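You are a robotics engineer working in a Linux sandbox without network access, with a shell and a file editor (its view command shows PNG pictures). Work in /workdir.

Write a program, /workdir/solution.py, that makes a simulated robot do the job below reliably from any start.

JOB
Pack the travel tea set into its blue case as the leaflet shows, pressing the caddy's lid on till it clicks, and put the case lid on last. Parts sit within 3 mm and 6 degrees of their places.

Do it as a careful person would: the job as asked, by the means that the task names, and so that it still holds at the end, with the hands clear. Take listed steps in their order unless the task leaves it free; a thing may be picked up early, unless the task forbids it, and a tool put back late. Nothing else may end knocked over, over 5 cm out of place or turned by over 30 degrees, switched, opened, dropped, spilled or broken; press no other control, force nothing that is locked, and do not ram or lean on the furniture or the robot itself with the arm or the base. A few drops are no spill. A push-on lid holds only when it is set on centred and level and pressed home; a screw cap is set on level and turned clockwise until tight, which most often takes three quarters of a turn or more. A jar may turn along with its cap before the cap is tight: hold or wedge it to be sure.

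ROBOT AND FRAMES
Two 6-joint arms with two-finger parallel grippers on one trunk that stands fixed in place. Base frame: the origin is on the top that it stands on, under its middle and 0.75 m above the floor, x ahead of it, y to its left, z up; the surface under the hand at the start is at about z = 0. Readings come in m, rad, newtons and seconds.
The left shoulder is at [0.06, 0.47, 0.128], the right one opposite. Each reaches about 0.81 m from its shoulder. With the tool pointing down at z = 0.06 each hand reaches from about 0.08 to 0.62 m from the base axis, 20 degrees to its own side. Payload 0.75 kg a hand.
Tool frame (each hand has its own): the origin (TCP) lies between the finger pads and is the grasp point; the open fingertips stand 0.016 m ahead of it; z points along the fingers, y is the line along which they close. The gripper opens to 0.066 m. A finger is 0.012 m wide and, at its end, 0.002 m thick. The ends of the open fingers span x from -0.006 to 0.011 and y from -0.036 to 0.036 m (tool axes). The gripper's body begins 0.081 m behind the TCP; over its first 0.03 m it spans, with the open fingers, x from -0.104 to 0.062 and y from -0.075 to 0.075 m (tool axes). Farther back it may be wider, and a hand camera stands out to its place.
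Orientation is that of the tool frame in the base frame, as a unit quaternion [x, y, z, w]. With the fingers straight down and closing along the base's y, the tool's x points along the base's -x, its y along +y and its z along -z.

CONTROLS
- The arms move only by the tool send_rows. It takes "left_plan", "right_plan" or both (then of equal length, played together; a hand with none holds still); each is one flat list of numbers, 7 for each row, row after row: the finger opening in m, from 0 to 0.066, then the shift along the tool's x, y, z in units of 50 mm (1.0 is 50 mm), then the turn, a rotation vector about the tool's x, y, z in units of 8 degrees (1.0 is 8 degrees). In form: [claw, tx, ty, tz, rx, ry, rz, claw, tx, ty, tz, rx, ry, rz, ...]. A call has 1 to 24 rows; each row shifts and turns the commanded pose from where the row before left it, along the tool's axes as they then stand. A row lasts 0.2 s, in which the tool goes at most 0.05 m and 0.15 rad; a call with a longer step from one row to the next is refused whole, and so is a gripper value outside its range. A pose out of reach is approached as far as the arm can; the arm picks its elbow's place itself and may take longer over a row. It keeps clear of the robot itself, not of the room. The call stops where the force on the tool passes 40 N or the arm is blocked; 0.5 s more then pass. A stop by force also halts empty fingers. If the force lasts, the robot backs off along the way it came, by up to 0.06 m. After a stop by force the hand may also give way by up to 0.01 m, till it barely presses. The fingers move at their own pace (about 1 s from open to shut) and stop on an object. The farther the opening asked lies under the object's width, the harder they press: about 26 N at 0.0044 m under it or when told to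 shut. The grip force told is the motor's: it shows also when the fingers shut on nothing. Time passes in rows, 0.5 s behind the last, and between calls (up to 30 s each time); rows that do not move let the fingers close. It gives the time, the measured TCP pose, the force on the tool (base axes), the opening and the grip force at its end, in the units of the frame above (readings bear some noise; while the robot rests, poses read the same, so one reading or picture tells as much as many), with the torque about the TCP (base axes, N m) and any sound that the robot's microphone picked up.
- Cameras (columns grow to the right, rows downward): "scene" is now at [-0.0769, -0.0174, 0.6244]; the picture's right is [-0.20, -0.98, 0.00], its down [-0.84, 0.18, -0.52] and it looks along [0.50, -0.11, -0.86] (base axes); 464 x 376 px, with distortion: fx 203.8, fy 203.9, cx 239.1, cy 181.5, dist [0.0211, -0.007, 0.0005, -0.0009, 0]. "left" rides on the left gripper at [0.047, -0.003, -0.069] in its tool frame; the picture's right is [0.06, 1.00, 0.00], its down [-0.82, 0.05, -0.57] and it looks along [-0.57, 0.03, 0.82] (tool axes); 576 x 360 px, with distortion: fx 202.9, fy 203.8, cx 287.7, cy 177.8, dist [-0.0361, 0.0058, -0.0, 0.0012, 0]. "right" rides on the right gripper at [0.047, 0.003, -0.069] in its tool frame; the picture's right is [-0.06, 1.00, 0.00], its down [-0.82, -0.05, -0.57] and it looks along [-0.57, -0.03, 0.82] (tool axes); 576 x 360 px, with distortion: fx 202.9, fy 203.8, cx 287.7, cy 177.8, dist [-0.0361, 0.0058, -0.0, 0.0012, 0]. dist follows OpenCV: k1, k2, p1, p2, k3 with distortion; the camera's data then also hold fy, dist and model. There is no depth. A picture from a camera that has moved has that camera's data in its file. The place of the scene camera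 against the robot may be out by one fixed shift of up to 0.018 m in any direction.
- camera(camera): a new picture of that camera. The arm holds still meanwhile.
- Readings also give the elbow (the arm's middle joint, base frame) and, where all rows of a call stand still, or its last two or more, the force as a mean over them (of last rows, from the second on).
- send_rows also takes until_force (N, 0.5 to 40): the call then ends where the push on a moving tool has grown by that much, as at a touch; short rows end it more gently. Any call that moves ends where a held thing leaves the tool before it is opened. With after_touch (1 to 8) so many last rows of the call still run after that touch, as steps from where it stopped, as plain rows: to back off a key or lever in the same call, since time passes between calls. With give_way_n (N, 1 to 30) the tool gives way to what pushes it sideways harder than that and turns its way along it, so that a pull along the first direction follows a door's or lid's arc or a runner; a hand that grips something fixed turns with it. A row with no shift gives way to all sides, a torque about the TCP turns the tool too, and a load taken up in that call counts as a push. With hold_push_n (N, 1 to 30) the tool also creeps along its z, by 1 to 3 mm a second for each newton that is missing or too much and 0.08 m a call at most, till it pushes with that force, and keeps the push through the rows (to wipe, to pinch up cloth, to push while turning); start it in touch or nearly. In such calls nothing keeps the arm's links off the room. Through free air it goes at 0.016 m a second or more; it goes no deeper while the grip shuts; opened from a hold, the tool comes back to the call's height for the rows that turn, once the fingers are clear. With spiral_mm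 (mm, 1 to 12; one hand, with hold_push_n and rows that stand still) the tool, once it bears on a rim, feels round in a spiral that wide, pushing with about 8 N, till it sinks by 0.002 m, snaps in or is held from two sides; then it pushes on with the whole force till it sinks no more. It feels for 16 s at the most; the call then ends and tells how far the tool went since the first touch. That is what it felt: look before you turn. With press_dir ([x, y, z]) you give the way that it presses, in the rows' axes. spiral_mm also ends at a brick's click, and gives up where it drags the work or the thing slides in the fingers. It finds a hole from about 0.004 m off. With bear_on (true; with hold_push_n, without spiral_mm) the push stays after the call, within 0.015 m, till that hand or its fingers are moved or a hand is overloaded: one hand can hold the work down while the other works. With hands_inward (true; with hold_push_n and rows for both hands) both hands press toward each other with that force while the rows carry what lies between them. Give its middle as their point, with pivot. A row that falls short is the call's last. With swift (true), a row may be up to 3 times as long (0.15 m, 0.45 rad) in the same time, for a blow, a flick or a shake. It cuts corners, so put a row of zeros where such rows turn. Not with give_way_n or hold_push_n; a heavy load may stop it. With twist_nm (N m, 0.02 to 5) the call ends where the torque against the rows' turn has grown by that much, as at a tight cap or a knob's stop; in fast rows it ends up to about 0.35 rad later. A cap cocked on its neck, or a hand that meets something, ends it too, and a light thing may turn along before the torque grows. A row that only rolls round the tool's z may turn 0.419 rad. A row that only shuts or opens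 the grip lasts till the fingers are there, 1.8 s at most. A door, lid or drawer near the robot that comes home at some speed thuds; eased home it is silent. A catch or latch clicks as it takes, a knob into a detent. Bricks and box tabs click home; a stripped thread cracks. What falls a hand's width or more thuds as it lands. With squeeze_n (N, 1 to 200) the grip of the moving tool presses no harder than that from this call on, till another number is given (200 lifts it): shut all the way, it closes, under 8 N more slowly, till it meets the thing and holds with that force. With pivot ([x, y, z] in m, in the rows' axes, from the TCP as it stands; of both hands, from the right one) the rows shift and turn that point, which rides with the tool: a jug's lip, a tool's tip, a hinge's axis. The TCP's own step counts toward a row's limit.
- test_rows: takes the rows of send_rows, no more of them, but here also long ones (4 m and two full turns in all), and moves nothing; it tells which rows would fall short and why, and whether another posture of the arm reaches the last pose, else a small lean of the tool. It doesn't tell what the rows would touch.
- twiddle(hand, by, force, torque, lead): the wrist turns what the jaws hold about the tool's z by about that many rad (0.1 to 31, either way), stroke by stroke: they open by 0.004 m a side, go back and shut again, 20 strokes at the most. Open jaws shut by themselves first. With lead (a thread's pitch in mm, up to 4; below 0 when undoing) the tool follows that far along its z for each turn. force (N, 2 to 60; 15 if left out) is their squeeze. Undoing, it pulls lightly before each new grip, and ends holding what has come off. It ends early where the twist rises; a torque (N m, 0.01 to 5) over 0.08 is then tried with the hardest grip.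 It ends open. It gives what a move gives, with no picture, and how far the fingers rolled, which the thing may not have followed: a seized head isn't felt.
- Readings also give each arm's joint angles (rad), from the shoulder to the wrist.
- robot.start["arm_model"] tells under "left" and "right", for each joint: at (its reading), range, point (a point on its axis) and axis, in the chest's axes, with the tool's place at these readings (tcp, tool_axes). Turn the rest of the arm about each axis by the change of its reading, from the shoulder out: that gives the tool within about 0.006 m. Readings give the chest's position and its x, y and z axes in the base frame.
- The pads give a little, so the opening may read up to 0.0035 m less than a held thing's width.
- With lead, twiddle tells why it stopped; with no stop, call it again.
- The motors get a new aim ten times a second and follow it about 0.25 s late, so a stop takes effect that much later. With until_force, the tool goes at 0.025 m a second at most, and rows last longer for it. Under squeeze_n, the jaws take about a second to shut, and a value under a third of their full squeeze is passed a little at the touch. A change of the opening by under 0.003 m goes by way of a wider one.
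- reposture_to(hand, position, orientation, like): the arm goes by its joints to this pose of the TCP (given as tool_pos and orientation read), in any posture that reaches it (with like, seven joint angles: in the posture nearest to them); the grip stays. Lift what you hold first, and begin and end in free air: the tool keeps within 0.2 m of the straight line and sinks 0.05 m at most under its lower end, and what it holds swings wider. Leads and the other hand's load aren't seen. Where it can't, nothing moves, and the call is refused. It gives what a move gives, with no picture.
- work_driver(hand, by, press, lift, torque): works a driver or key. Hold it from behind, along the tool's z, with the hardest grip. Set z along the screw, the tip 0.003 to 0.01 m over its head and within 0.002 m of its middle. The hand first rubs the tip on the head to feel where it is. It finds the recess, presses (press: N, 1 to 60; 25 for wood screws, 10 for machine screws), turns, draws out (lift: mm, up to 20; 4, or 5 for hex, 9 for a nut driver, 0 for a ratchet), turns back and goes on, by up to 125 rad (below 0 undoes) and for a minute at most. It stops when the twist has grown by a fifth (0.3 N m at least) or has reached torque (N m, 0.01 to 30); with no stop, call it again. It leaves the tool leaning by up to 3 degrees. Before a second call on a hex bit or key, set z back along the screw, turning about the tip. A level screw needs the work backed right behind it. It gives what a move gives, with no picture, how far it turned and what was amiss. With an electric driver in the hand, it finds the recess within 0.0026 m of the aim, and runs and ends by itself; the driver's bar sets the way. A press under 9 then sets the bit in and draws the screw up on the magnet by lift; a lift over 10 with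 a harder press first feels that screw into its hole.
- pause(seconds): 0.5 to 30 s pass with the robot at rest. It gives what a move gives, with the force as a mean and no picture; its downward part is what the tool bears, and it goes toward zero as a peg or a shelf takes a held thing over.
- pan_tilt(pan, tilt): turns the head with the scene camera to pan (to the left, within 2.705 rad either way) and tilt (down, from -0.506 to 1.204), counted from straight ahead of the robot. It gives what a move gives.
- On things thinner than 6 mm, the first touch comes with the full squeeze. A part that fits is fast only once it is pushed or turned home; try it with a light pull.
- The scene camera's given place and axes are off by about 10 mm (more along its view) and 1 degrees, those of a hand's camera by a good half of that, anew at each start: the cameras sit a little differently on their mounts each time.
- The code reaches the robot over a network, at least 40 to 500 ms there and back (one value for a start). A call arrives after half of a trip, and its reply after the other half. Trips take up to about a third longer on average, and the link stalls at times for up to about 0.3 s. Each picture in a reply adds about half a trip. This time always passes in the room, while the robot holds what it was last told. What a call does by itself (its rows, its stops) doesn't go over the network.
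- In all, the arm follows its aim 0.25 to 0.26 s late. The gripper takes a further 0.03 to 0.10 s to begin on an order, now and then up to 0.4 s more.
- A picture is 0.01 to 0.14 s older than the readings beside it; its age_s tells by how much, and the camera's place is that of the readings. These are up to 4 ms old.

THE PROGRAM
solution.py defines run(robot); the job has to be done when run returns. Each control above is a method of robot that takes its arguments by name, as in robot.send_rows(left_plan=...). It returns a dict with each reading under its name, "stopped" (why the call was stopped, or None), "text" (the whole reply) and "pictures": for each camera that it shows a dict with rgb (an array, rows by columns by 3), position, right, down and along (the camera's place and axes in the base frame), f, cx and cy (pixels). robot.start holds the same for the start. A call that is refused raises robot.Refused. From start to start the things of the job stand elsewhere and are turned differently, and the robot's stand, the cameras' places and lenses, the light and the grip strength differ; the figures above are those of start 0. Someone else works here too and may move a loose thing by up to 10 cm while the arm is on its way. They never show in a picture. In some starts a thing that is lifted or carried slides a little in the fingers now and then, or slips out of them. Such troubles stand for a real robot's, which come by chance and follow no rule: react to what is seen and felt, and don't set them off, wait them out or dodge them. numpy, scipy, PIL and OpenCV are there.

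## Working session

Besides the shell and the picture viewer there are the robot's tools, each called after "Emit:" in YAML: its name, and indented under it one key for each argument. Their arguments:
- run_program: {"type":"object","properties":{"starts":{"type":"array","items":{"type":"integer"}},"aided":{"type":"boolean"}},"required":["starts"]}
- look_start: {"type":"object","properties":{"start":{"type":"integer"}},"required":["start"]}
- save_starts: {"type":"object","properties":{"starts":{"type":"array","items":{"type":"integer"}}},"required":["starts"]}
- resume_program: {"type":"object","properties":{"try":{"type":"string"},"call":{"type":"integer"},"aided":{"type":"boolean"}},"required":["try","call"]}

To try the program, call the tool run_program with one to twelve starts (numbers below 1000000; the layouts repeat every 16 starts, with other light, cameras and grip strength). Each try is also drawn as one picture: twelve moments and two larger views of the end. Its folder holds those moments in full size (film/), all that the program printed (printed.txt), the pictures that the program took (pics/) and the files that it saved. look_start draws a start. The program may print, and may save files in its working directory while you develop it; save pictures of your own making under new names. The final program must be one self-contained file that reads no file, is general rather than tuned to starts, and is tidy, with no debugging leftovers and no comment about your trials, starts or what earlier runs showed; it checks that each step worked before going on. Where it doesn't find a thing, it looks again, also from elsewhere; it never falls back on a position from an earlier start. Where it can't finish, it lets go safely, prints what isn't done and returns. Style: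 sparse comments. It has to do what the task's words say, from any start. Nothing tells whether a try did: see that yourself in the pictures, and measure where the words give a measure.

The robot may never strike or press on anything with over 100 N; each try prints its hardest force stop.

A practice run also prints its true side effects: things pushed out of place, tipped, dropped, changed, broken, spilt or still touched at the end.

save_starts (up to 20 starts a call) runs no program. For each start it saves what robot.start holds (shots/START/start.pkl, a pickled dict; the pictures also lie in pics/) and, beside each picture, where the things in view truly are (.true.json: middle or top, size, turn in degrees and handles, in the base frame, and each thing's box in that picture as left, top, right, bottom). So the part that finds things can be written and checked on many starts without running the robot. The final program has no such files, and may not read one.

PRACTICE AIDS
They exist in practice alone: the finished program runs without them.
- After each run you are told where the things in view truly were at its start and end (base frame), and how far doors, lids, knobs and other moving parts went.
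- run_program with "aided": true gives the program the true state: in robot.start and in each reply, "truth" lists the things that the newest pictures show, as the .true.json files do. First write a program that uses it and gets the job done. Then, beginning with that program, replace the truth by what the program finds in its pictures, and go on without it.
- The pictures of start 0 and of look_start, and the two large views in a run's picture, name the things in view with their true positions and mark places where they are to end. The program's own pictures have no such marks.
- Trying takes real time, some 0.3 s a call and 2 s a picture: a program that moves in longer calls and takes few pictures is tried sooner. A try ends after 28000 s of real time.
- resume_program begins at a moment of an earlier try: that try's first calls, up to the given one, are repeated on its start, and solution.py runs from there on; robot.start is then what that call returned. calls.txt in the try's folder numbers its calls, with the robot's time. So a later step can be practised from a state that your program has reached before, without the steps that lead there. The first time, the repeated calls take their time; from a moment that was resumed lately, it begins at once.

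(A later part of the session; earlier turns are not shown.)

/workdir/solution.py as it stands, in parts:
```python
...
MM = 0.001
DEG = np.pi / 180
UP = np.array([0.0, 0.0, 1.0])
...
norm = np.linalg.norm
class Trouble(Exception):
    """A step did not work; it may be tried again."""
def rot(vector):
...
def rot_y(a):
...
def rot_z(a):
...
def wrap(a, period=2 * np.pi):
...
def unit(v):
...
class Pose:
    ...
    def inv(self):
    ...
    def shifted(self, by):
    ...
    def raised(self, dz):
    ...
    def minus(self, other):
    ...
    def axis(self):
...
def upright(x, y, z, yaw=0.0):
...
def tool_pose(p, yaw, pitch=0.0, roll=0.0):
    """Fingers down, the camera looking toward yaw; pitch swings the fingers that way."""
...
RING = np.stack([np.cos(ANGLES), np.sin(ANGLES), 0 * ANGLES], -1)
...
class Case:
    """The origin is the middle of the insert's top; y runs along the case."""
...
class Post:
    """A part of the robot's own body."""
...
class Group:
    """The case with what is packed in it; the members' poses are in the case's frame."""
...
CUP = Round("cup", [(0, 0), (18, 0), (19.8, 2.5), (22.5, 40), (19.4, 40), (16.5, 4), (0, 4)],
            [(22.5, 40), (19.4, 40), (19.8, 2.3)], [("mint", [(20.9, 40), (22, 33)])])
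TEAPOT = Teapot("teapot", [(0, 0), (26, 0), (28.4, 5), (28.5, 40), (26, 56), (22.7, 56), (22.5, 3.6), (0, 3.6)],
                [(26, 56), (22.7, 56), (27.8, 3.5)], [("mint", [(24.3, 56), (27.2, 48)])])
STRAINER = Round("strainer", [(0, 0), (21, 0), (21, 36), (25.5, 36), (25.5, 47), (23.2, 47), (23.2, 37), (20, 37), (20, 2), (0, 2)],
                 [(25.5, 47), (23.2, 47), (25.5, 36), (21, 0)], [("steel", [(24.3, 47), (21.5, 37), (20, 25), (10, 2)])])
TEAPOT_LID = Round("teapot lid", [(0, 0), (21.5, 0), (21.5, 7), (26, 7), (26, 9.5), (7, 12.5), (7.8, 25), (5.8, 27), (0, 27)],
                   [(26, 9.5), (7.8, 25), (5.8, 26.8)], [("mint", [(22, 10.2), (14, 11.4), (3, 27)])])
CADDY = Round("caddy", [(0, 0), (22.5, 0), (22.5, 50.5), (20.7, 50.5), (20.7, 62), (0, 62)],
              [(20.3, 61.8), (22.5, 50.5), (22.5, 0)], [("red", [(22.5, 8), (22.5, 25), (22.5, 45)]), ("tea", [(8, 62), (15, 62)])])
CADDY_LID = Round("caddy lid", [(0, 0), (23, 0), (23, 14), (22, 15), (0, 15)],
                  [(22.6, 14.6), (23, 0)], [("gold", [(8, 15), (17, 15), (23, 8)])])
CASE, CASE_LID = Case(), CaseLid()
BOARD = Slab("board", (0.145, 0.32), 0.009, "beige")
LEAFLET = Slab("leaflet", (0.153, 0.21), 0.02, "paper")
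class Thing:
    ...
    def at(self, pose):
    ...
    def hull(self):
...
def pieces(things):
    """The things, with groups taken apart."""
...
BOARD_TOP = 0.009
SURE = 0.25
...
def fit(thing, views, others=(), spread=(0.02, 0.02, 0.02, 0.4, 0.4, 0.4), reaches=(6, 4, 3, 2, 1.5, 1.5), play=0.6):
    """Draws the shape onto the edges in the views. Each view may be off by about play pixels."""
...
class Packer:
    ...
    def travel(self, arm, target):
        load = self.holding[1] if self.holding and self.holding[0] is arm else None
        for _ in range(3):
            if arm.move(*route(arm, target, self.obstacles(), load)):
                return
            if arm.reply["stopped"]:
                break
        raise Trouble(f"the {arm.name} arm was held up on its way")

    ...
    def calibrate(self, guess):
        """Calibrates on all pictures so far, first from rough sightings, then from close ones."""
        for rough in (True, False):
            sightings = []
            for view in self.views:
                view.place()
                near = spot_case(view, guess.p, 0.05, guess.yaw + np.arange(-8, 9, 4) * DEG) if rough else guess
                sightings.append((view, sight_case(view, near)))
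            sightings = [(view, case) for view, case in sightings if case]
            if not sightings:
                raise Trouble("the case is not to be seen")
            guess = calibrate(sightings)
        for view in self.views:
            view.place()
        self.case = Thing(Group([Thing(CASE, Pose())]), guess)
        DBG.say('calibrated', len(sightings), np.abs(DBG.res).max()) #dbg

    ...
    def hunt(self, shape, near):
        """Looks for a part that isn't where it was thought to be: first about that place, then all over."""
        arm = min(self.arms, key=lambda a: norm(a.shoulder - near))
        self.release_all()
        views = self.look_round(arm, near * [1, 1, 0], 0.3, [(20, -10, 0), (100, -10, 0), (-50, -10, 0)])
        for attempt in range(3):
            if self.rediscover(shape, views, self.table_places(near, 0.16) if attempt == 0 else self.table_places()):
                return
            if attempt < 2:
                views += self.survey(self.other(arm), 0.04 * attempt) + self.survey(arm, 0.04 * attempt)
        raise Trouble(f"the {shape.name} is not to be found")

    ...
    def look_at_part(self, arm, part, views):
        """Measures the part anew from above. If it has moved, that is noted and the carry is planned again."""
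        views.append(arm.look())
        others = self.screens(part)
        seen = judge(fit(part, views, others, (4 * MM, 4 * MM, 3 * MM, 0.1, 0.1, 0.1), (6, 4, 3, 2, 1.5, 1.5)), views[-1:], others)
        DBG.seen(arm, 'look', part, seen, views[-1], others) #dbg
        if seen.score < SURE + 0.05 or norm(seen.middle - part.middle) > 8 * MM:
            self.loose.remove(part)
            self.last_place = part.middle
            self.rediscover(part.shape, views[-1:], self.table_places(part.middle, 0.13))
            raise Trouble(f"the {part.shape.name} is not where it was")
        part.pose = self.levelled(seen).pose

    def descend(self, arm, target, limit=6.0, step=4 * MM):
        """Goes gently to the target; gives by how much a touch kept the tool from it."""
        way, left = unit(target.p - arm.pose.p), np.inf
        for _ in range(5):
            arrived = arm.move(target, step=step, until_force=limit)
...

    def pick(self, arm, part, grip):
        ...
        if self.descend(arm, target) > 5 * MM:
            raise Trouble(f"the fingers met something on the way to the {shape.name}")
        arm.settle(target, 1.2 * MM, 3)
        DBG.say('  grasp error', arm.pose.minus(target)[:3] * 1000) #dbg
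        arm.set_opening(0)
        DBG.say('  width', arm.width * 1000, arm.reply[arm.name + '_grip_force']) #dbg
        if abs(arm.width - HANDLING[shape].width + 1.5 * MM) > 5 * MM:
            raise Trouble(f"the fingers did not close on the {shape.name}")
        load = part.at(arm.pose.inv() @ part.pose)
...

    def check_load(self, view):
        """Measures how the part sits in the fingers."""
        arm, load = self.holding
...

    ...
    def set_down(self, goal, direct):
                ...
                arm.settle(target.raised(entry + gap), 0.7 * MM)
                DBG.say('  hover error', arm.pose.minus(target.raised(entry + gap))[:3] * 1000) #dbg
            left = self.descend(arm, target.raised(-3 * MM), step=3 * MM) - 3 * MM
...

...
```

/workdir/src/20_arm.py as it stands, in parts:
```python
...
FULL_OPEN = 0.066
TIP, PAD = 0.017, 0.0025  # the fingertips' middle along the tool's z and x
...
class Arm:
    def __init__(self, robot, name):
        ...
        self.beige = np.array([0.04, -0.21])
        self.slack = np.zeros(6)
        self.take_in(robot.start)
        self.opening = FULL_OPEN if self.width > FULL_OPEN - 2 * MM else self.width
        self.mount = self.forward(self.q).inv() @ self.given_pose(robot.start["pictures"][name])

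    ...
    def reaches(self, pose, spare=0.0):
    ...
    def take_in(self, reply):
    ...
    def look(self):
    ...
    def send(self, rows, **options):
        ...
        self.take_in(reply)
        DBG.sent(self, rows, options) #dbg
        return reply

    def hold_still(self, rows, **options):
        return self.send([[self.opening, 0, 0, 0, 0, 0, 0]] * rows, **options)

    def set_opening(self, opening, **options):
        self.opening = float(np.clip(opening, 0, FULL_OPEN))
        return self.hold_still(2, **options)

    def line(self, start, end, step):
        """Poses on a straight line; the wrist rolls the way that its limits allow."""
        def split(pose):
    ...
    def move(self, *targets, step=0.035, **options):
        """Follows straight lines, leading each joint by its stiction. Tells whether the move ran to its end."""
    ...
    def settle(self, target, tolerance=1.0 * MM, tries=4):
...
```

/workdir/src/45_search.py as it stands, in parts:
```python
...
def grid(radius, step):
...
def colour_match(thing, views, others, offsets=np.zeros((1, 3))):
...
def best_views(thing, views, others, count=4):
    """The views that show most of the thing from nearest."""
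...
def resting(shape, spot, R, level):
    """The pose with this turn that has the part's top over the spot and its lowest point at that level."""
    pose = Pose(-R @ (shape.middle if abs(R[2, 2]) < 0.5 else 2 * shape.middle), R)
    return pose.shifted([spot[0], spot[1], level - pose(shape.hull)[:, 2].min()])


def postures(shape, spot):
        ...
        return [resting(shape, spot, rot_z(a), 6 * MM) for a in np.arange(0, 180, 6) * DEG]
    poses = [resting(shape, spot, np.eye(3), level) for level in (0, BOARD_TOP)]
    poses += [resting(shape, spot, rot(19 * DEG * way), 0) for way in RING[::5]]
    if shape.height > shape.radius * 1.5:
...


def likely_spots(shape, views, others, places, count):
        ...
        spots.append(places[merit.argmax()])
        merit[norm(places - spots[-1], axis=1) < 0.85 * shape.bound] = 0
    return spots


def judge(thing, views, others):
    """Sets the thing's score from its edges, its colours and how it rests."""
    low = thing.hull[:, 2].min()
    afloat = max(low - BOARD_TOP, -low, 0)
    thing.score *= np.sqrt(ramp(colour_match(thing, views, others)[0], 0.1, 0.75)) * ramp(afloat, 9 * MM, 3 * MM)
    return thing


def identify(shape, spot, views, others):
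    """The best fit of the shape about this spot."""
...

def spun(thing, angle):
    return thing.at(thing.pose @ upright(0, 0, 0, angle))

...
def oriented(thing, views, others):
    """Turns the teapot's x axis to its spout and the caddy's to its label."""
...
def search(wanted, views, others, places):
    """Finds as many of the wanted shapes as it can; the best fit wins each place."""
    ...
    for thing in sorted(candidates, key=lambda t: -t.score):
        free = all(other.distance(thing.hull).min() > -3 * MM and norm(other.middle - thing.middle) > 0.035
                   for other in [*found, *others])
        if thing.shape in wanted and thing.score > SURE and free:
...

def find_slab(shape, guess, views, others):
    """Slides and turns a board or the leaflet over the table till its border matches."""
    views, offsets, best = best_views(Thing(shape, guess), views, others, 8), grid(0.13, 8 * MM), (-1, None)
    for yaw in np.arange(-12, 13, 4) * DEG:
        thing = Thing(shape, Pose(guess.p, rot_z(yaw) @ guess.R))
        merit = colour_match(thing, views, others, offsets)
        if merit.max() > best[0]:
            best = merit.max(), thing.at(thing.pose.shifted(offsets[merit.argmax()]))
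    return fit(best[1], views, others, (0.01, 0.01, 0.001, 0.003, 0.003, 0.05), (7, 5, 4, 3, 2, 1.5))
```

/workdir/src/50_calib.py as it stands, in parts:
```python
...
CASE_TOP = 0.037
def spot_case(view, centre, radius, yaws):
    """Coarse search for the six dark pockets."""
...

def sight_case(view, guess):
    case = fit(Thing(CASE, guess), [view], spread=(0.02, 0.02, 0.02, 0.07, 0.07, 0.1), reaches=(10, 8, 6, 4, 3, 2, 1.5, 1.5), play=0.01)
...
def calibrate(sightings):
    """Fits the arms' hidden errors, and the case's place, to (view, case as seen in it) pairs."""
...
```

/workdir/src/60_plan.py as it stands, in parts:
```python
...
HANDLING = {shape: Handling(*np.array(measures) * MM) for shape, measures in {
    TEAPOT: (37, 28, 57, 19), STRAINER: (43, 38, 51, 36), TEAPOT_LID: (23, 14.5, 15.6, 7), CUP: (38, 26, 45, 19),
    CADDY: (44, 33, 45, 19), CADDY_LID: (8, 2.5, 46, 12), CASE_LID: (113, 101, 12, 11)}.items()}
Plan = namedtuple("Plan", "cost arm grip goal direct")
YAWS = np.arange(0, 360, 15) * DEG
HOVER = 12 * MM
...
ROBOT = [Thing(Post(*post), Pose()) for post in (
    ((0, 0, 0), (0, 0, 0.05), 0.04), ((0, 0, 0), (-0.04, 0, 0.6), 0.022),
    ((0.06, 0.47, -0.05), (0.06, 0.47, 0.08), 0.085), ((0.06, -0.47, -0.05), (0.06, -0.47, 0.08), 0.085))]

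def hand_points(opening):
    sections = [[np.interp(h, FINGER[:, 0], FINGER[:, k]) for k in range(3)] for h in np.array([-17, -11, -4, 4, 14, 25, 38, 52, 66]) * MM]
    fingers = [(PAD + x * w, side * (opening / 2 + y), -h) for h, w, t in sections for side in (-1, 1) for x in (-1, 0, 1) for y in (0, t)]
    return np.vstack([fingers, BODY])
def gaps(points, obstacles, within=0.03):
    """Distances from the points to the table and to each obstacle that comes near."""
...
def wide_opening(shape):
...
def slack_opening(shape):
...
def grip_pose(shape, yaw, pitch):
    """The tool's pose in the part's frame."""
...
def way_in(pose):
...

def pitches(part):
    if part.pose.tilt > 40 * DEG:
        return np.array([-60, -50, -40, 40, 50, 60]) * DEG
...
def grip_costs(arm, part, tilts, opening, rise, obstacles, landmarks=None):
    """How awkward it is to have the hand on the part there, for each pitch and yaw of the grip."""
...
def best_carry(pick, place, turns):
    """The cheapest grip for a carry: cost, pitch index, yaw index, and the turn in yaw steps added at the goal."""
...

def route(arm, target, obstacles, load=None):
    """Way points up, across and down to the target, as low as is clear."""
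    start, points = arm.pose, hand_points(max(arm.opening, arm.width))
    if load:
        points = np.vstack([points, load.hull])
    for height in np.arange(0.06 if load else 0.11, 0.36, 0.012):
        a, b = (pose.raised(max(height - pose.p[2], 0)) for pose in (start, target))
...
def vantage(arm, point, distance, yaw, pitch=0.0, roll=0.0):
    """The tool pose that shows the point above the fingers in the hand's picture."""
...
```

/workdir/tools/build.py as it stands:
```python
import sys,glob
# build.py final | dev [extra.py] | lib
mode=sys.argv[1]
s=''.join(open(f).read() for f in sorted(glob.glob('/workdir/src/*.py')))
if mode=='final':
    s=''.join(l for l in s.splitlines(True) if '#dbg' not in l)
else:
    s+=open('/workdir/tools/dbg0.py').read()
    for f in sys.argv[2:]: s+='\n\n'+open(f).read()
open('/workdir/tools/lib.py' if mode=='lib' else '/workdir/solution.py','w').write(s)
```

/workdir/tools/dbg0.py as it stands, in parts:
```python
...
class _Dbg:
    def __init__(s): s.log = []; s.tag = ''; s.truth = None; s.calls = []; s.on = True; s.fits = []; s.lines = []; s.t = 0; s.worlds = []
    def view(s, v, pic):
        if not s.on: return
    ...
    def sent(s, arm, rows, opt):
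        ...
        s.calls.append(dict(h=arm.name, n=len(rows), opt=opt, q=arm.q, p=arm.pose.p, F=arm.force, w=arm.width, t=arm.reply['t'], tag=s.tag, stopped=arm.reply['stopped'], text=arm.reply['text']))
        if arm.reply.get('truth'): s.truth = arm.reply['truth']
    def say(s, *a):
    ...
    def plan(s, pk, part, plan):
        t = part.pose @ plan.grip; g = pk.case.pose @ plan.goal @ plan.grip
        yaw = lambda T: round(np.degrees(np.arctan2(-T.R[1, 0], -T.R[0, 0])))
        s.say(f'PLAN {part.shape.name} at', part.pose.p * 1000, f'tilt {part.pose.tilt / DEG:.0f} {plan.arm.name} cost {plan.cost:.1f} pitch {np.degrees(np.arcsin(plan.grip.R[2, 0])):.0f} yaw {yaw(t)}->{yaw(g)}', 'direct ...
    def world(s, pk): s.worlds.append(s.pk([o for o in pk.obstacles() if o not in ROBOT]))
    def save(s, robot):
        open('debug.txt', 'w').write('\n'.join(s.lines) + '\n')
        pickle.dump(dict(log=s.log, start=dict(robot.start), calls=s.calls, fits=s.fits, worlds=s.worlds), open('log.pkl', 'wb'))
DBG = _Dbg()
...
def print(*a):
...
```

```bash
cd /workdir && cat > src/65_table.py <<'E'


# ---------------------------------------------------------------- the table

ORDER = [TEAPOT, STRAINER, TEAPOT_LID, CUP, CUP, CUP, CUP, CADDY, CADDY_LID, CASE_LID]
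POCKET_OF = {TEAPOT: [(0, -np.pi / 2)], CADDY: [(1, np.pi)], CUP: [(2, 0), (3, 0), (4, 0), (5, 0)]}
STACKED_ON = {STRAINER: (TEAPOT, 20 * MM), TEAPOT_LID: (STRAINER, 40 * MM), CADDY_LID: (CADDY, 52 * MM)}
RELAY_COST = 5.0


def without(shapes, things):
    shapes = list(shapes)
    for thing in things:
        shapes.remove(thing.shape)
    return shapes


class Table:
    """What is known of the things, and how best to carry them. Slots and packed parts are in the case's frame."""

    def __init__(self, arms):
        self.arms = arms
        self.case, self.board = None, None
        self.fixed, self.loose, self.packed = list(ROBOT), [], []

    def set_case(self, pose):
        self.case = Thing(Group([Thing(CASE, Pose()), *self.packed]), upright(*pose.p[:2], CASE_TOP, pose.yaw))

    def to_do(self):
        return without(ORDER, self.packed)

    def missing(self):
        return without(ORDER, self.packed + self.loose)

    def obstacles(self, but=None):
        return [thing for thing in [self.case, self.board, *self.fixed, *self.loose] if thing and thing is not but]

    def screens(self, but=None):
        """What may hide a thing from a camera."""
        return [thing for thing in self.obstacles(but) if thing is not self.board and thing not in ROBOT]

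    def slots(self, shape):
        if shape is CASE_LID:
            return [upright(0, 0, Case.LEDGE)]
        if shape in STACKED_ON:
            below, height = STACKED_ON[shape]
            return [part.pose.raised(height) for part in self.packed if part.shape is below]
        slots = [upright(*Case.POCKETS[k, :2], Case.FLOOR, yaw) for k, yaw in POCKET_OF[shape]]
        return [slot for slot in slots if all(norm(part.pose.p - slot.p) > 0.02 for part in self.packed)]

    def places(self, centre=(0.25, 0.0), radius=0.56):
        """Where a part may rest: on the table, on the case or in its pockets."""
        places = grid(radius, 6 * MM) + [centre[0], centre[1], 0]
        places = places[(places[:, 0] > -0.03) & (places[:, 0] < 0.56)]
        for thing in self.fixed:
            places = places[(thing.distance(places + 0.02 * UP) > 0.012) & (thing.distance(places + 0.06 * UP) > 0.0)]
        over = (np.abs(self.case.pose.inv()(places)[:, :2]) < Case.INSERT).all(1)
        return np.vstack([places[~over], places[over] + (CASE_TOP - 5 * MM) * UP, places[over] + (CASE_TOP + Case.FLOOR) * UP])

    def levelled(self, thing):
        """Takes a part that stands wholly on or off the board as upright. A lying one gets a level y axis."""
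        on_board = self.board.distance(thing.pose(RING * 0.018) * [1, 1, 0] + (BOARD_TOP - 2 * MM) * UP) < 0
        flat = on_board.all() or not on_board.any()
        if thing.shape is not CASE_LID and thing.pose.tilt < (8 if flat else 4) * DEG:
            top = thing.shape.height * UP
            return thing.at(upright(*(thing.pose(top) - top), thing.pose.yaw))
        if lying(thing) and thing.shape is not TEAPOT:
            thing = spun(thing, np.arctan2(thing.pose.R[2, 1], thing.pose.R[2, 0]))
            thing.doubt = np.pi if thing.shape is CADDY else 0.0
        return thing

    def discover(self, shapes, views, places):
        found = search(shapes, views, self.screens(), places[::5] if shapes == [CASE_LID] else places)
        self.loose += [self.levelled(oriented(thing, views, self.screens() + [t for t in found if t is not thing])) for thing in found]
        DBG.say('  discover', *[f'{t.shape.name}:{t.score:.2f}' for t in found], *[t.pose.p * 1000 for t in found if len(found) == 1]) #dbg
        return bool(found)

    def pick_costs(self, arm, part, tilts, but):
        return grip_costs(arm, part, tilts, wide_opening(part.shape), 0.03, self.obstacles(but))

    def place_costs(self, arm, part, goal, tilts):
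        rise = HANDLING[part.shape].entry + HOVER + (0.065 if part.shape is CASE_LID else 0)
        landmarks = None if part.shape is CASE_LID else self.case.pose(CASE.lines[::9, :3])
        return grip_costs(arm, part.at(goal), tilts, slack_opening(part.shape), rise, self.obstacles(part), landmarks)

    def free_spots(self, part, count):
        """Clear places on the board, near the middle between the arms."""
        spots = self.board.pose(grid(0.35, 0.015))
        spots = spots[(np.abs(self.board.pose.inv()(spots)[:, :2]) < BOARD.half - 0.035).all(1)]
        room = np.min([o.distance(spots + h * UP) for o in self.screens(part) for h in (0.008, 0.025, 0.05)], 0)
        merit = np.minimum(room, 0.07) - 0.3 * np.maximum(np.max([norm(spots - a.shoulder, axis=1) for a in self.arms], 0) - 0.54, 0)
        merit[room < part.shape.radius + 8 * MM] = -np.inf
        chosen = []
        while len(chosen) < count and np.isfinite(merit.max()):
            chosen.append(upright(*spots[merit.argmax()]))
            merit[norm(spots - chosen[-1].p, axis=1) < 0.05] = -np.inf
        return chosen

    def plan(self, part):
        """The best carry to the part's slot, or to a free spot from which the next grip gets there."""
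        shape, slot, every = part.shape, self.slots(part.shape)[0], list(range(len(YAWS)))
        turns = {TEAPOT: [0], CADDY: [0], CASE_LID: [0, len(YAWS) // 2]}.get(shape, every)
        tilts, level = pitches(part), pitches(part.at(slot))
        pick = {arm: self.pick_costs(arm, part, tilts, part) for arm in self.arms}
        place = {arm: self.place_costs(arm, part, self.case.pose @ slot, level) for arm in self.arms}

        def option(arm, carry, where, extra, direct):
            cost, i, j, turn = carry
            return Plan(cost + extra, arm, grip_pose(shape, YAWS[j], tilts[i]), where @ upright(0, 0, 0, YAWS[turn]), direct)

        plans = [option(arm, best_carry(pick[arm], place[arm], turns), slot, 0, True) for arm in self.arms if not lying(part)]
        if shape is not CASE_LID and min([p.cost for p in plans], default=np.inf) > RELAY_COST + 3:
            for spot in self.free_spots(part, 3):
                drop = {arm: self.place_costs(arm, part, spot, tilts) for arm in self.arms}
                again = {arm: self.pick_costs(arm, part.at(spot), level, part) for arm in self.arms}
                for turn in every:
                    onward = min(best_carry(np.roll(again[a], -turn, axis=1), place[a], turns)[0] for a in self.arms)
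                    plans += [option(arm, best_carry(pick[arm], drop[arm], [turn]), spot, onward + RELAY_COST, False) for arm in self.arms]
        best = min(plans, key=lambda p: p.cost, default=None)
        if best is None or not np.isfinite(best.cost):
            raise Trouble(f"neither hand can get the {shape.name} to its place")
        return best

    def choose(self, shape):
        """The part for the next slot; of the cups, the one that serves the later slots best too."""
        parts = [thing for thing in self.loose if thing.shape is shape]
        if len(parts) == 1:
            return parts[0]
        level, every = pitches(Thing(shape, Pose())), list(range(len(YAWS)))
        picks = [[self.pick_costs(arm, part, level, part) for arm in self.arms] for part in parts]
        places = [[self.place_costs(arm, parts[0], self.case.pose @ slot, level) for arm in self.arms] for slot in self.slots(shape)[:len(parts)]]
        cost = np.array([[min(RELAY_COST + 6, *(best_carry(a, b, every)[0] for a, b in zip(pick, place))) for pick in picks] for place in places])
        cost -= 20 * np.array([part.hull[:, 2].min() > 1.5 * BOARD_TOP for part in parts])
        order = min(permutations(range(len(parts))), key=lambda o: cost[range(len(cost)), o] @ 0.9 ** np.arange(len(cost)))
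        return parts[order[0]]
E
cat > src/70_task.py <<'E'


# ---------------------------------------------------------------- the job

# x, y, z, yaw and pitch of the tool for pictures that cover each arm's side of the table
SURVEY = {"right": [(0.32, -0.09, 0.24, 50, -5), (0.17, -0.08, 0.27, 10, -15), (0.28, -0.36, 0.3, 0, -15), (0.35, -0.23, 0.29, 80, -15)],
          "left": [(0.36, 0.33, 0.27, 0, -15), (0.17, 0.27, 0.27, -10, -15), (0.13, 0.08, 0.27, -80, -15), (0.31, 0.14, 0.25, -45, -10)]}
ROUND_THE_CASE = [(55, 5, 0), (130, 0, -15), (-20, 10, 15)]
STEADY = (2 * MM, 2 * MM, 2 * MM, 0.012, 0.012, 0.02)
NEARBY = (3 * MM, 3 * MM, 3 * MM, 0.07, 0.07, 0.07)
CERTAIN = 10 * DEG
TRIES = 10


def refined(thing, views, others):
    """The thing, turned anew where these views show its spout or label well."""
    turned = thing if lying(thing) else oriented(thing, views, others)
    return turned if turned.doubt < CERTAIN else thing


class Packer:
    def __init__(self, robot):
        self.arms = [Arm(robot, "right"), Arm(robot, "left")]
        self.table = Table(self.arms)
        self.active = self.arms[0]
        self.origin = None
        self.case_lost = False

    def other(self, arm):
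        return self.arms[1 - self.arms.index(arm)]

    def nearest(self, point):
        return min(self.arms, key=lambda arm: norm(arm.shoulder - point))

    # ---- moving and looking

    def in_the_way(self, arm):
        other = self.other(arm)
        return self.table.obstacles() + ([part.at(other.pose @ part.pose) for part in [other.load, *HAND_RODS]] if other.load else [])

    def go(self, arm, target):
        for _ in range(3):
            if arm.move(*route(arm, target, self.in_the_way(arm))):
                return
            if arm.reply["stopped"]:
                break
        raise Trouble(f"the {arm.name} arm was held up on its way")

    def park(self, arm):
        target = tool_pose((0.22, -0.4 * arm.side, 0.28), 0.4 * arm.side)
        if norm(arm.pose.p - target.p) > 0.03 and not arm.load:
            self.go(arm, target)

    def travel(self, arm, target):
        self.park(self.other(arm))
        self.active = arm
        self.go(arm, target)

    def look_from(self, arm, poses, count=None):
        """Pictures from those of these poses that the arm can get to."""
        views = []
        for pose in map(arm.eased, poses):
            if len(views) != count and arm.reaches(pose, -MM) and gaps(pose(hand_points(FULL_OPEN)), self.in_the_way(arm)).min() > 0.022:
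                self.travel(arm, pose)
                views.append(arm.look())
        return views

    def look_round(self, arm, point, distance, angles, count=None):
        return self.look_from(arm, [vantage(arm, point, distance, yaw * arm.side, pitch, roll * arm.side)
                                    for yaw, pitch, roll in np.array(angles) * DEG], count)

    def survey(self, arm, shift=0.0):
        return self.look_from(arm, [tool_pose((x - shift, y, z + shift), yaw * DEG + 12 * shift * arm.side, pitch * DEG)
                                    for x, y, z, yaw, pitch in SURVEY[arm.name]])

    # ---- finding things

    def explore(self):
        table, views = self.table, []
        for arm in self.arms:
            guess = table.case and table.case.pose
            for shift in (0.0, 0.04, 0.02):
                views += self.survey(arm, shift)
                guess = guess or first_sight_of_case(views)
                if guess:
                    break
            else:
                raise Trouble("the case is not to be seen")
            table.set_case(calibrate_on(views, guess))
            table.loose = search([CASE_LID], views, [table.case], table.places()[::5])
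            views += self.look_round(arm, table.case.pose.p, 0.21, ROUND_THE_CASE)
        table.set_case(calibrate_on(views, table.case.pose))
        x, y, _ = table.case.pose.p
        table.board = find_slab(BOARD, upright(x, y, BOARD_TOP), views, table.screens())
        table.fixed.append(find_slab(LEAFLET, Pose((x + 0.2, y, 0.138), rot_y(-60 * DEG)), views, table.screens()))
        places = table.places()
        table.discover(ORDER[:-1], views, places[places[:, 2] == 0])
        DBG.world(self) #dbg

    def hunt_case(self):
        for arm in self.arms:
            views = self.look_round(arm, self.table.case.pose.p, 0.32, ROUND_THE_CASE, 2)
            case = find_again(self.table.case, views, self.table.screens(self.table.case))
            if case.score > 0.33:
                self.table.set_case(case.pose)
                self.case_lost = False
                return
        raise Trouble("the case is not to be found")

    def hunt(self, shape):
        """Looks for a lost part: first about the hand that lost it, then all over."""
        table, arm, near = self.table, self.active, self.active.pose.p * [1, 1, 0]
        views = self.look_round(arm, near, 0.28, [(20, -10, 0), (100, -10, 0), (-50, -10, 0)])
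        for attempt in range(3):
            for slot in table.slots(shape):
                if any(self.inspect(Thing(shape, table.case.pose @ slot), view) for view in best_views(table.case, views, [], 1)):
                    return
            if table.discover([shape], views, table.places(near, 0.16) if attempt == 0 else table.places()):
                return
            if attempt < 2:
                views += self.survey(self.other(arm), 0.04 * attempt) + self.survey(arm, 0.04 * attempt)
        if not any(thing.shape is shape for thing in table.loose):
            raise Trouble(f"the {shape.name} is not to be found")

    def look_at_part(self, part, views):
        """Measures a loose part anew. If it has moved, it is looked for in the last picture."""
        table, others = self.table, self.table.screens(part)
        seen = judge(fit(part, views, others, (4 * MM, 4 * MM, 3 * MM, 0.1, 0.1, 0.1)), views[-1:], others)
        if seen.score < 0.42:
            again = identify(part.shape, part.pose(2 * part.shape.middle) * [1, 1, 0], views[-1:], others)
            again = spun(again, part.pose.yaw - again.pose.yaw) if part.shape is not CASE_LID else seen
            if again.score > seen.score + 0.05 and not lying(again):
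                seen = again.at(again.pose)
                seen.doubt = part.doubt
        DBG.seen(views[-1].arm, 'look', part, seen, views[-1], others) #dbg
        if seen.score < SURE + 0.03 or norm(seen.middle - part.middle) > 8 * MM:
            table.loose.remove(part)
            table.discover([part.shape], views[-1:], table.places(part.middle, 0.13))
            raise Trouble(f"the {part.shape.name} is not where it was")
        seen = table.levelled(refined(seen, views, others))
        turn = norm(seen.pose.minus(part.pose)[3:])
        part.pose, part.doubt = seen.pose, seen.doubt
        return turn

    def study(self, part):
        """Looks closely from several sides till the spout or the label has been seen."""
        arm, views = self.nearest(part.middle), []
        for turn in (180, 60, 300):
            if part.doubt < CERTAIN or lying(part):
                return
            sides = [tool_pose(part.middle + rise * UP, part.pose.yaw + (turn + off) * DEG) for rise in (0.1, 0.15) for off in (0, 30, -30)]
            views += self.look_from(arm, sides, 1)
            if views:
                self.look_at_part(part, views)

    def sight_case(self, view, others):
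        """The case's pose as this picture has it."""
        case = self.table.case
        seen = fit(case, [view], others + self.table.screens(case), STEADY, (5, 3, 2, 1.5, 1.5), play=0.01)
        DBG.seen(view.arm, 'case', case, seen, view, others) #dbg
        if seen.score < 0.22:
            self.case_lost = True
            raise Trouble("the case is not where it was")
        return seen.pose

    # ---- picking up

    def descend(self, arm, target, step=4 * MM):
        """Goes gently to the target; gives by how much a touch kept the tool from it."""
        way, left = unit(target.p - arm.pose.p), np.inf
        for _ in range(5):
            arrived = arm.move(target, step=step, until_force=6)
            before, left = left, (target.p - arm.pose.p) @ way
            DBG.say('   down', arrived, arm.pose.minus(target)[:3] * 1000, arm.force) #dbg
            if arrived or before - left < 1.0 * MM:
                break
        return left

    def pick(self, arm, part, grip):
        shape, views = part.shape, []
        self.travel(arm, (part.pose @ grip).shifted(0.075 * way_in(part.pose)))
        for _ in range(2):
            views.append(arm.look())
            if self.look_at_part(part, views) > 15 * DEG:
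                raise Trouble(f"the {shape.name} is turned otherwise than it seemed")
            target, way = part.pose @ grip, way_in(part.pose)
            if len(views) == 1:
                arm.move(target.shifted((overlap(part, target) + 0.012) * way), step=0.015)
        arm.opening = wide_opening(shape)
        arm.settle(target.shifted((overlap(part, target) + 6 * MM) * way), 1.5 * MM)
        if self.descend(arm, target) > 5 * MM:
            raise Trouble(f"the fingers met something on the way to the {shape.name}")
        arm.settle(target, 1.2 * MM, 3)
        arm.set_opening(0)
        DBG.say('  grasp error', arm.pose.minus(target)[:3] * 1000, 'width', arm.width * 1000, arm.reply[arm.name + '_grip_force']) #dbg
        if abs(arm.width - HANDLING[shape].width + 1.5 * MM) > 5 * MM:
            raise Trouble(f"the fingers did not close on the {shape.name}")
        load = part.at(arm.pose.inv() @ part.pose)
        load.pose.p[1] -= load.pose(HANDLING[shape].contact * UP)[1]
        self.table.loose.remove(part)
        self.origin = part.pose
        arm.take(load)
        arm.move(arm.pose.raised(0.02), step=6 * MM)
        self.check_load(arm.look())

    def check_load(self, view):
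        """Measures how the part sits in the fingers."""
        load = view.arm.load
        held = load.at(view.tool @ load.pose)
        seen = fit(held, [view], (), NEARBY, (12, 8, 5, 3, 2, 1.5, 1.5), play=0.01)
        if seen.score < 0.45 or norm(seen.middle - held.middle) > 3 * MM:
            seen = max((fit(slid, [view], (), NEARBY, (8, 5, 3, 2, 1.5, 1.5), play=0.01) for slid in [seen, *slides(held, view.tool)]),
                       key=lambda t: t.score)
        seen = refined(seen, [view], ())
        DBG.seen(view.arm, 'hand', held, seen, view, ()) #dbg
        if seen.score > 0.2:
            load.pose = view.tool.inv() @ seen.pose
        return seen

    # ---- setting down

    def let_go(self, arm):
        """Opens the fingers and lifts them clear. Gives the part as it was left."""
        part = arm.load.at(arm.pose @ arm.load.pose)
        arm.load = None
        arm.set_opening(slack_opening(part.shape))
        arm.move(arm.pose.raised(overlap(part, arm.pose) + 0.012), step=6 * MM)
        arm.opening = FULL_OPEN
        arm.move(arm.pose.raised(0.025))
        return part

    def put_down(self, arm, goal):
        self.travel(arm, goal.raised(0.02) @ arm.load.pose.inv())
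        self.check_load(arm.look())
        target = goal @ arm.load.pose.inv()
        arm.settle(target.raised(8 * MM), 2 * MM)
        self.descend(arm, target.raised(-8 * MM), 3 * MM)
        self.table.loose.append(self.table.levelled(self.let_go(arm)))

    def aim(self, arm, goal):
        """The tool's pose that has its load at the goal."""
        if arm.load.shape is CASE_LID:
            return self.watch_case_lid(arm) @ goal @ arm.load.pose.inv()
        view = arm.look()
        return self.sight_case(view, [self.check_load(view)]) @ goal @ arm.load.pose.inv()

    def insert(self, arm, goal):
        shape = arm.load.shape
        entry = HANDLING[shape].entry
        if shape is CASE_LID:
            self.travel(arm, (self.table.case.pose @ goal).raised(entry + 0.08) @ arm.load.pose.inv())
            self.check_load(arm.look())
            above = self.table.case.pose @ goal @ arm.load.pose.inv()
            arm.settle(above.raised(entry + 0.075), 2 * MM)
            if self.descend(arm, above.raised(entry + HOVER), 5 * MM) > 6 * MM:
                raise Trouble("the case lid caught on something")
        else:
            self.travel(arm, (self.table.case.pose @ goal).raised(entry + HOVER) @ arm.load.pose.inv())
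        for attempt in range(6):
            for gap in (4 * MM, 2.5 * MM):
                target = self.aim(arm, goal)
                target = DBG.spoil(target, shape, attempt) #dbg
                arm.settle(target.raised(entry + gap), 0.7 * MM)
                DBG.say('  hover error', arm.pose.minus(target.raised(entry + gap)) * [1000, 1000, 1000, 57, 57, 57]) #dbg
            left = self.descend(arm, target.raised(-3 * MM), 3 * MM) - 3 * MM
            DBG.say('  left', left * 1000) #dbg
            if left > entry - 3 * MM and attempt > 0:
                arm.push(8, spiral_mm=3)
                left = (arm.pose.p - target.p)[2]
                DBG.say('  spiral', arm.reply['text'].split('head pan')[1][-400:], arm.pose.minus(target)[:3] * 1000, arm.force) #dbg
            if shape is CADDY_LID and left < entry - 3 * MM:
                arm.push(25)
                DBG.say('  pressed', arm.reply['text'].split('head pan')[1][-400:], arm.pose.minus(target)[:3] * 1000, arm.force) #dbg
                self.check_load(arm.look()) #dbg
                return self.let_go(arm)
            if left < 3 * MM:
                return self.let_go(arm)
            arm.move(target.raised(entry + HOVER), step=5 * MM)
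        raise Trouble(f"the {shape.name} does not go in")

    def inspect(self, part, view):
        """Looks whether the part sits in one of its slots; if so it counts as packed."""
        table, shape = self.table, part.shape
        seen = refined(fit(part, [view], table.screens(), NEARBY, (8, 5, 3, 2, 1.5, 1.5), play=0.01), [view], table.screens())
        DBG.seen(view.arm, 'set', part, seen, view, table.screens()) #dbg
        case = self.sight_case(view, [seen])
        local = case.inv() @ seen.pose
        part.pose, part.doubt = table.case.pose @ local, seen.doubt
        for slot in table.slots(shape):
            offset = local(shape.middle) - slot(shape.middle)
            turn = abs(wrap(local.yaw - slot.yaw)) if shape in (TEAPOT, CADDY) else 0
            if norm(offset) < 0.02: DBG.say('  seated', offset * 1000, local.tilt / DEG, turn / DEG) #dbg
            if seen.score > SURE and norm(offset[:2]) < 3 * MM and abs(offset[2]) < 3 * MM and local.tilt < 5.5 * DEG and turn < 4 * DEG:
                table.packed.append(part.at(upright(*local(2 * shape.middle)[:2], slot.p[2], local.yaw)))
                table.set_case(case)
                return True
        return False

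    # ---- the case lid

    def views_under_lid(self, watcher):
        """Low pictures of the case's corner and end on the watching arm's side."""
        views = []
        for x, yaw in ((-1, 50), (0, 100)):
            point = self.table.case.pose(np.r_[Case.INSERT * [x, -watcher.side], 0])
            for distance, pitch in ((0.19, 0), (0.21, 5), (0.24, 8)):
                found = self.look_round(watcher, point, distance, [(yaw, pitch, 0)])
                if found:
                    views += found
                    break
        if not views:
            raise Trouble("the case lid can't be watched")
        return views

    def measure_case_lid(self, watcher, lid):
        """The lid's pose, as the watcher sees it against the case."""
        views = self.views_under_lid(watcher)
        for _ in range(2):
            for view in views:
                view.place()
                view.pose = self.table.case.pose @ self.sight_case(view, [lid]).inv() @ view.pose
            before, lid = lid, fit(lid, views, [self.table.case], (3 * MM, 3 * MM, 3 * MM, 0.02, 0.02, 0.02), (8, 5, 3, 2, 1.5, 1.5), play=0.1)
            for view in views: DBG.seen(watcher, 'watch', before, lid, view, [self.table.case]) #dbg
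        return lid

    def watch_case_lid(self, arm):
        lid = self.measure_case_lid(self.other(arm), self.check_load(arm.look()))
        self.active = arm
        arm.load.pose = arm.pose.inv() @ lid.pose
        return self.table.case.pose

    def inspect_case_lid(self, arm, lid):
        self.table.loose.append(lid)
        lid.pose = self.measure_case_lid(self.other(arm), lid).pose
        local = self.table.case.pose.inv() @ lid.pose
        DBG.say('  seated', local.p * 1000, local.tilt / DEG, local.yaw / DEG) #dbg
        if norm(local.p - Case.LEDGE * UP) < 3 * MM and local.tilt < 1.5 * DEG:
            self.table.loose.remove(lid)
            self.table.packed.append(lid.at(local))
            self.table.set_case(self.table.case.pose)

    # ---- the steps

    def recover(self):
        """Puts back what is held and brings the open hands up."""
        for arm in self.arms:
            if arm.load:
                self.put_down(arm, self.origin)
            if arm.opening < arm.width - 2 * MM:
                arm.set_opening(arm.width + 0.01)
            if arm.opening < FULL_OPEN:
                arm.move(arm.pose.raised(0.06), step=0.01)
                arm.set_opening(FULL_OPEN)

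    def pack(self, shape):
        table = self.table
        if self.case_lost:
            self.hunt_case()
        if shape in table.missing():
            self.hunt(shape)
        if not any(thing.shape is shape for thing in table.loose):
            return
        part = table.choose(shape)
        self.study(part)
        plan = table.plan(part)
        DBG.plan(table, part, plan) #dbg
        self.pick(plan.arm, part, plan.grip)
        if not plan.direct:
            return self.put_down(plan.arm, plan.goal)
        part = self.insert(plan.arm, plan.goal)
        if shape is CASE_LID:
            return self.inspect_case_lid(plan.arm, part)
        if not self.inspect(part, plan.arm.look()):
            table.loose.append(table.levelled(part))
            raise Trouble(f"the {shape.name} does not sit right")

    def work(self):
        tries = {}
        while self.table.to_do():
            shape, left = self.table.to_do()[0], len(self.table.to_do())
            tries[left] = tries.get(left, 0) + 1
            if tries[left] > TRIES:
                return
            try:
                self.recover()
                DBG.checkpoint(self) #dbg
                self.pack(shape)
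            except Trouble as trouble:
                print(trouble)

    def finish(self):
        self.recover()
        for arm in (self.active, self.other(self.active)):
            self.park(arm)


def run(robot):
    packer = Packer(robot)
    for step in (packer.explore, packer.work, packer.finish):
        try:
            step()
        except Trouble as trouble:
            print(trouble)
    left = [shape.name for shape in packer.table.to_do()]
    print("Not packed: " + ", ".join(left) if left else "The tea set is packed.")
E
python3 - <<'E'
def sub(p,a,b):
    s=open(p).read();assert a in s,(p,a);open(p,'w').write(s.replace(a,b))
sub('src/20_arm.py','''        self.slack = np.zeros(6)
        self.take_in(robot.start)''','''        self.slack = np.zeros(6)
        self.load, self.load_width = None, 0.0
        self.take_in(robot.start)''')
sub('src/20_arm.py','''        DBG.sent(self, rows, options) #dbg
        return reply
''','''        DBG.sent(self, rows, options) #dbg
        if self.load and self.width < self.load_width - 5 * MM:
            name, self.load = self.load.shape.name, None
            raise Trouble(f"the {name} slipped out of the fingers")
        return reply

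    def take(self, load):
        self.load, self.load_width = load, self.width

    def push(self, force, **options):
        return self.hold_still(10, hold_push_n=force, press_dir=[float(v) for v in -UP @ self.pose.R], **options)
''')
sub('src/45_search.py','''    poses = [resting(shape, spot, np.eye(3), level) for level in (0, BOARD_TOP)]
    poses += [resting(shape, spot, rot(19 * DEG * way), 0) for way in RING[::5]]''','''    poses = [resting(shape, spot, np.eye(3), level) for level in (0, BOARD_TOP)]
    poses += [resting(shape, spot, rot(19 * DEG * way), 0) for way in RING[::5]]''')
sub('src/45_search.py','''    """The pose with this turn that has the part's top over the spot and its lowest point at that level."""''','''    """The pose with this turn that has the part's top over the spot and its lowest point that high above it."""''')
sub('src/45_search.py','''pose.shifted([spot[0], spot[1], level - pose(shape.hull)[:, 2].min()])''','''pose.shifted(spot + (level - pose(shape.hull)[:, 2].min()) * UP)''')
sub('src/45_search.py','''    low = thing.hull[:, 2].min()
    afloat = max(low - BOARD_TOP, -low, 0)
''','''    low = thing.hull[:, 2].min()
    afloat = max(min([low - BOARD_TOP] + [o.distance(thing.hull).min() for o in others if isinstance(o.shape, Group)]), -low, 0)
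''')
sub('src/45_search.py','''        merit[norm(places - spots[-1], axis=1) < 0.85 * shape.bound] = 0''','''        merit[(norm(places - spots[-1], axis=1) < 0.85 * shape.bound) & (places[:, 2] == spots[-1][2])] = 0''')
sub('src/45_search.py','''        free = all(other.distance(thing.hull).min() > -3 * MM and norm(other.middle - thing.middle) > 0.035
                   for other in [*found, *others])''','''        free = all(other.distance(thing.hull).min() > -3 * MM and (other.shape is CASE or norm(other.middle - thing.middle) > 0.03)
                   for other in pieces([*found, *others]))''')
sub('src/45_search.py','''def spun(thing, angle):''','''def lying(thing):
    return thing.pose.tilt > 40 * DEG


def spun(thing, angle):''')
sub('src/45_search.py','''def find_slab(shape, guess, views, others):
    """Slides and turns a board or the leaflet over the table till its border matches."""
    views, offsets, best = best_views(Thing(shape, guess), views, others, 8), grid(0.13, 8 * MM), (-1, None)
    for yaw in np.arange(-12, 13, 4) * DEG:
        thing = Thing(shape, Pose(guess.p, rot_z(yaw) @ guess.R))
        merit = colour_match(thing, views, others, offsets)
        if merit.max() > best[0]:
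            best = merit.max(), thing.at(thing.pose.shifted(offsets[merit.argmax()]))
    return fit(best[1], views, others, (0.01, 0.01, 0.001, 0.003, 0.003, 0.05), (7, 5, 4, 3, 2, 1.5))''','''def find_flat(guess, views, others, turn=12):
    """Slides and turns the board, the leaflet or the case over the table till it matches."""
    views, offsets, best = best_views(guess, views, others, 8), grid(0.13, 6 * MM), (-1, None)
    for yaw in np.arange(-turn, turn + 1, 4) * DEG:
        thing = guess.at(Pose(guess.pose.p, rot_z(yaw) @ guess.pose.R))
        merit = colour_match(thing, views, others, offsets)
        if merit.max() > best[0]:
            best = merit.max(), thing.at(thing.pose.shifted(offsets[merit.argmax()]))
    return fit(best[1], views, others, (0.01, 0.01, 0.001, 0.003, 0.003, 0.05), (7, 5, 4, 3, 2, 1.5))''')
sub('src/70_task.py','find_slab(BOARD, upright(x, y, BOARD_TOP), views','find_flat(Thing(BOARD, upright(x, y, BOARD_TOP)), views')
sub('src/70_task.py','find_slab(LEAFLET, Pose((x + 0.2, y, 0.138), rot_y(-60 * DEG)), views','find_flat(Thing(LEAFLET, Pose((x + 0.2, y, 0.138), rot_y(-60 * DEG))), views')
sub('src/70_task.py','find_again(self.table.case, views, self.table.screens(self.table.case))','find_flat(self.table.case, views, self.table.screens(self.table.case), 32)')
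sub('src/50_calib.py','def sight_case(view, guess):','def fit_case(view, guess):')
open('src/50_calib.py','a').write('''

def first_sight_of_case(views):
    for view in views:
        coarse = spot_case(view, view.pose.p, 0.25, np.arange(-40, 41, 8) * DEG)
        case = fit_case(view, spot_case(view, coarse.p, 0.02, coarse.yaw + np.arange(-6, 7, 3) * DEG))
        if case:
            return case.pose
    return None


def calibrate_on(views, guess):
    """Calibrates on these pictures, first from rough sightings, then from close ones. Gives the case's pose."""
    for rough in (True, False):
        near = [spot_case(view, guess.p, 0.05, guess.yaw + np.arange(-8, 9, 4) * DEG) if rough else guess for view in views]
        sightings = [(view, case) for view, case in zip(views, map(fit_case, views, near)) if case]
        if not sightings:
            raise Trouble("the case is not to be seen")
        guess = calibrate(sightings)
        for view in views:
            view.place()
    DBG.say('calibrated', len(sightings), np.abs(DBG.res).max()) #dbg
    return guess
''')
sub('src/60_plan.py','CADDY: (44, 33, 45, 19), CADDY_LID: (8, 2.5, 46, 12)','CADDY: (45, 34, 45, 19), CADDY_LID: (8, 2.5, 46, 10)')
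sub('src/60_plan.py','''

def hand_points(opening):''','''
HAND_RODS = [Thing(Post(*post), Pose()) for post in (
    ((0, 0, -0.03), (0, 0, -0.25), 0.036), ((0, -0.06, -0.09), (0, 0.06, -0.09), 0.024), ((0.04, 0, -0.105), (-0.095, 0, -0.12), 0.032))]


def hand_points(opening):''')
sub('src/60_plan.py','''def pitches(part):
    if part.pose.tilt > 40 * DEG:''','''def overlap(part, tool):
    """How far the fingertips reach past the part's top."""
    way = way_in(part.pose)
    return (part.hull @ way).max() - tool((PAD, 0, TIP)) @ way


def slides(part, tool):
    """Poses that a part may have slid or swung to in the fingers."""
    pad = tool((PAD, 0, TIP / 2))
    swings = [Pose(pad, rot(a * DEG * tool.R[:, 1])) @ Pose(-pad) for a in (-12, 0, 12)]
    return [part.at((swing @ part.pose).raised(-drop * MM)) for swing in swings for drop in (0, 5, 10)]


def pitches(part):
    if lying(part):''')
sub('src/60_plan.py','''def route(arm, target, obstacles, load=None):
    """Way points up, across and down to the target, as low as is clear."""
    start, points = arm.pose, hand_points(max(arm.opening, arm.width))
    if load:
        points = np.vstack([points, load.hull])
    for height in np.arange(0.06 if load else 0.11, 0.36, 0.012):''','''def route(arm, target, obstacles):
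    """Way points up, across and down to the target, as low as is clear."""
    start, points = arm.pose, hand_points(max(arm.opening, arm.width))
    if arm.load:
        points = np.vstack([points, arm.load.hull])
    for height in np.arange(0.06 if arm.load else 0.1, 0.36, 0.012):''')
sub('tools/dbg0.py',"""    def world(s, pk): s.worlds.append(s.pk([o for o in pk.obstacles() if o not in ROBOT]))""","""    def world(s, pk): s.worlds.append(s.pk([o for o in pk.table.obstacles() if o not in ROBOT]))
    def spoil(s, target, shape, attempt): return target
    def checkpoint(s, pk):
        T = pk.table; f = lambda L: [(o.shape.name, o.pose.p, o.pose.R, o.doubt) for o in L]
        n = s.offset + len(s.calls) + len(s.log); s.say('checkpoint', n, T.to_do()[0].name)
        s.states[n] = dict(arms=[dict(calibration=a.calibration, beige=a.beige, slack=a.slack, mount=(a.mount.p, a.mount.R), q=a.q) for a in pk.arms], active=pk.arms.index(pk.active),
                           case=(T.case.pose.p, T.case.pose.R), board=f([T.board]), fixed=f(T.fixed[len(ROBOT):]), loose=f(T.loose), packed=f(T.packed))
    def restore(s, pk, st):
        SH = {x.name: x for x in ORDER + [BOARD, LEAFLET]}; T = pk.table; g = lambda L: [Thing(SH[n], Pose(p, R), 0.5, d) for n, p, R, d in L]
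        for a, e in zip(pk.arms, st['arms']): a.calibration, a.beige, a.slack, a.q = e['calibration'], e['beige'], e['slack'], e['q']; a.opening = a.width = FULL_OPEN
        T.board = g(st['board'])[0]; T.fixed += g(st['fixed']); T.loose = g(st['loose']); T.packed = g(st['packed']); T.set_case(Pose(*st['case'])); pk.active = pk.arms[st['active']]""")
sub('tools/dbg0.py',"s.worlds = []\n","s.worlds = []; s.states = {}; s.offset = 0; s.start = None\n")
sub('tools/dbg0.py',"start=dict(robot.start), calls","start=s.start or dict(robot.start), states=s.states, calls")
sub('tools/dbg0.py',"g = pk.case.pose @ plan.goal @ plan.grip","g = (pk.case.pose if plan.direct else Pose()) @ plan.goal @ plan.grip")
sub('tools/dbg0.py',"""        if arm.reply.get('truth')""","""        extra = arm.reply['text'].split('head pan')[-1].split('\\n')[1:]
        extra = [e for e in extra if 'force on the tool changed' not in e]
        if extra: s.say('   TEXT', ' | '.join(extra)[:330])
        if arm.reply.get('truth')""")
sub('src/70_task.py',"DBG.say('  spiral', arm.reply['text'].split('head pan')[1][-400:], ","DBG.say('  spiral', ")
sub('src/70_task.py',"DBG.say('  pressed', arm.reply['text'].split('head pan')[1][-400:], ","DBG.say('  pressed', ")
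E
cat > tools/resume.py <<'E'
# resume.py run call [extra.py]: dev build that goes on from a checkpoint
import sys,glob,subprocess
r=glob.glob('/workdir/runs/*'+sys.argv[1])[-1];n=int(sys.argv[2])
open('/tmp/res.py','w').write(f'''
def _run(robot):
    d = pickle.load(open({r+"/log.pkl"!r}, "rb")); DBG.start = d["start"]; DBG.offset = {n}
    class RB: start = d["start"]
    pk = Packer(RB)
    for a in pk.arms: a.robot = robot; a.take_in({{**d["start"], **robot.start}})
    DBG.restore(pk, d["states"][{n}])
    pk.work(); pk.finish(); print([s.name for s in pk.table.to_do()])
''')
subprocess.run(['python3','/workdir/tools/build.py','dev','/tmp/res.py']+sys.argv[3:])
E
python3 tools/build.py dev; python3 -m pyflakes solution.py 2>&1 | head
```

```text
python3.13: No module named pyflakes
```

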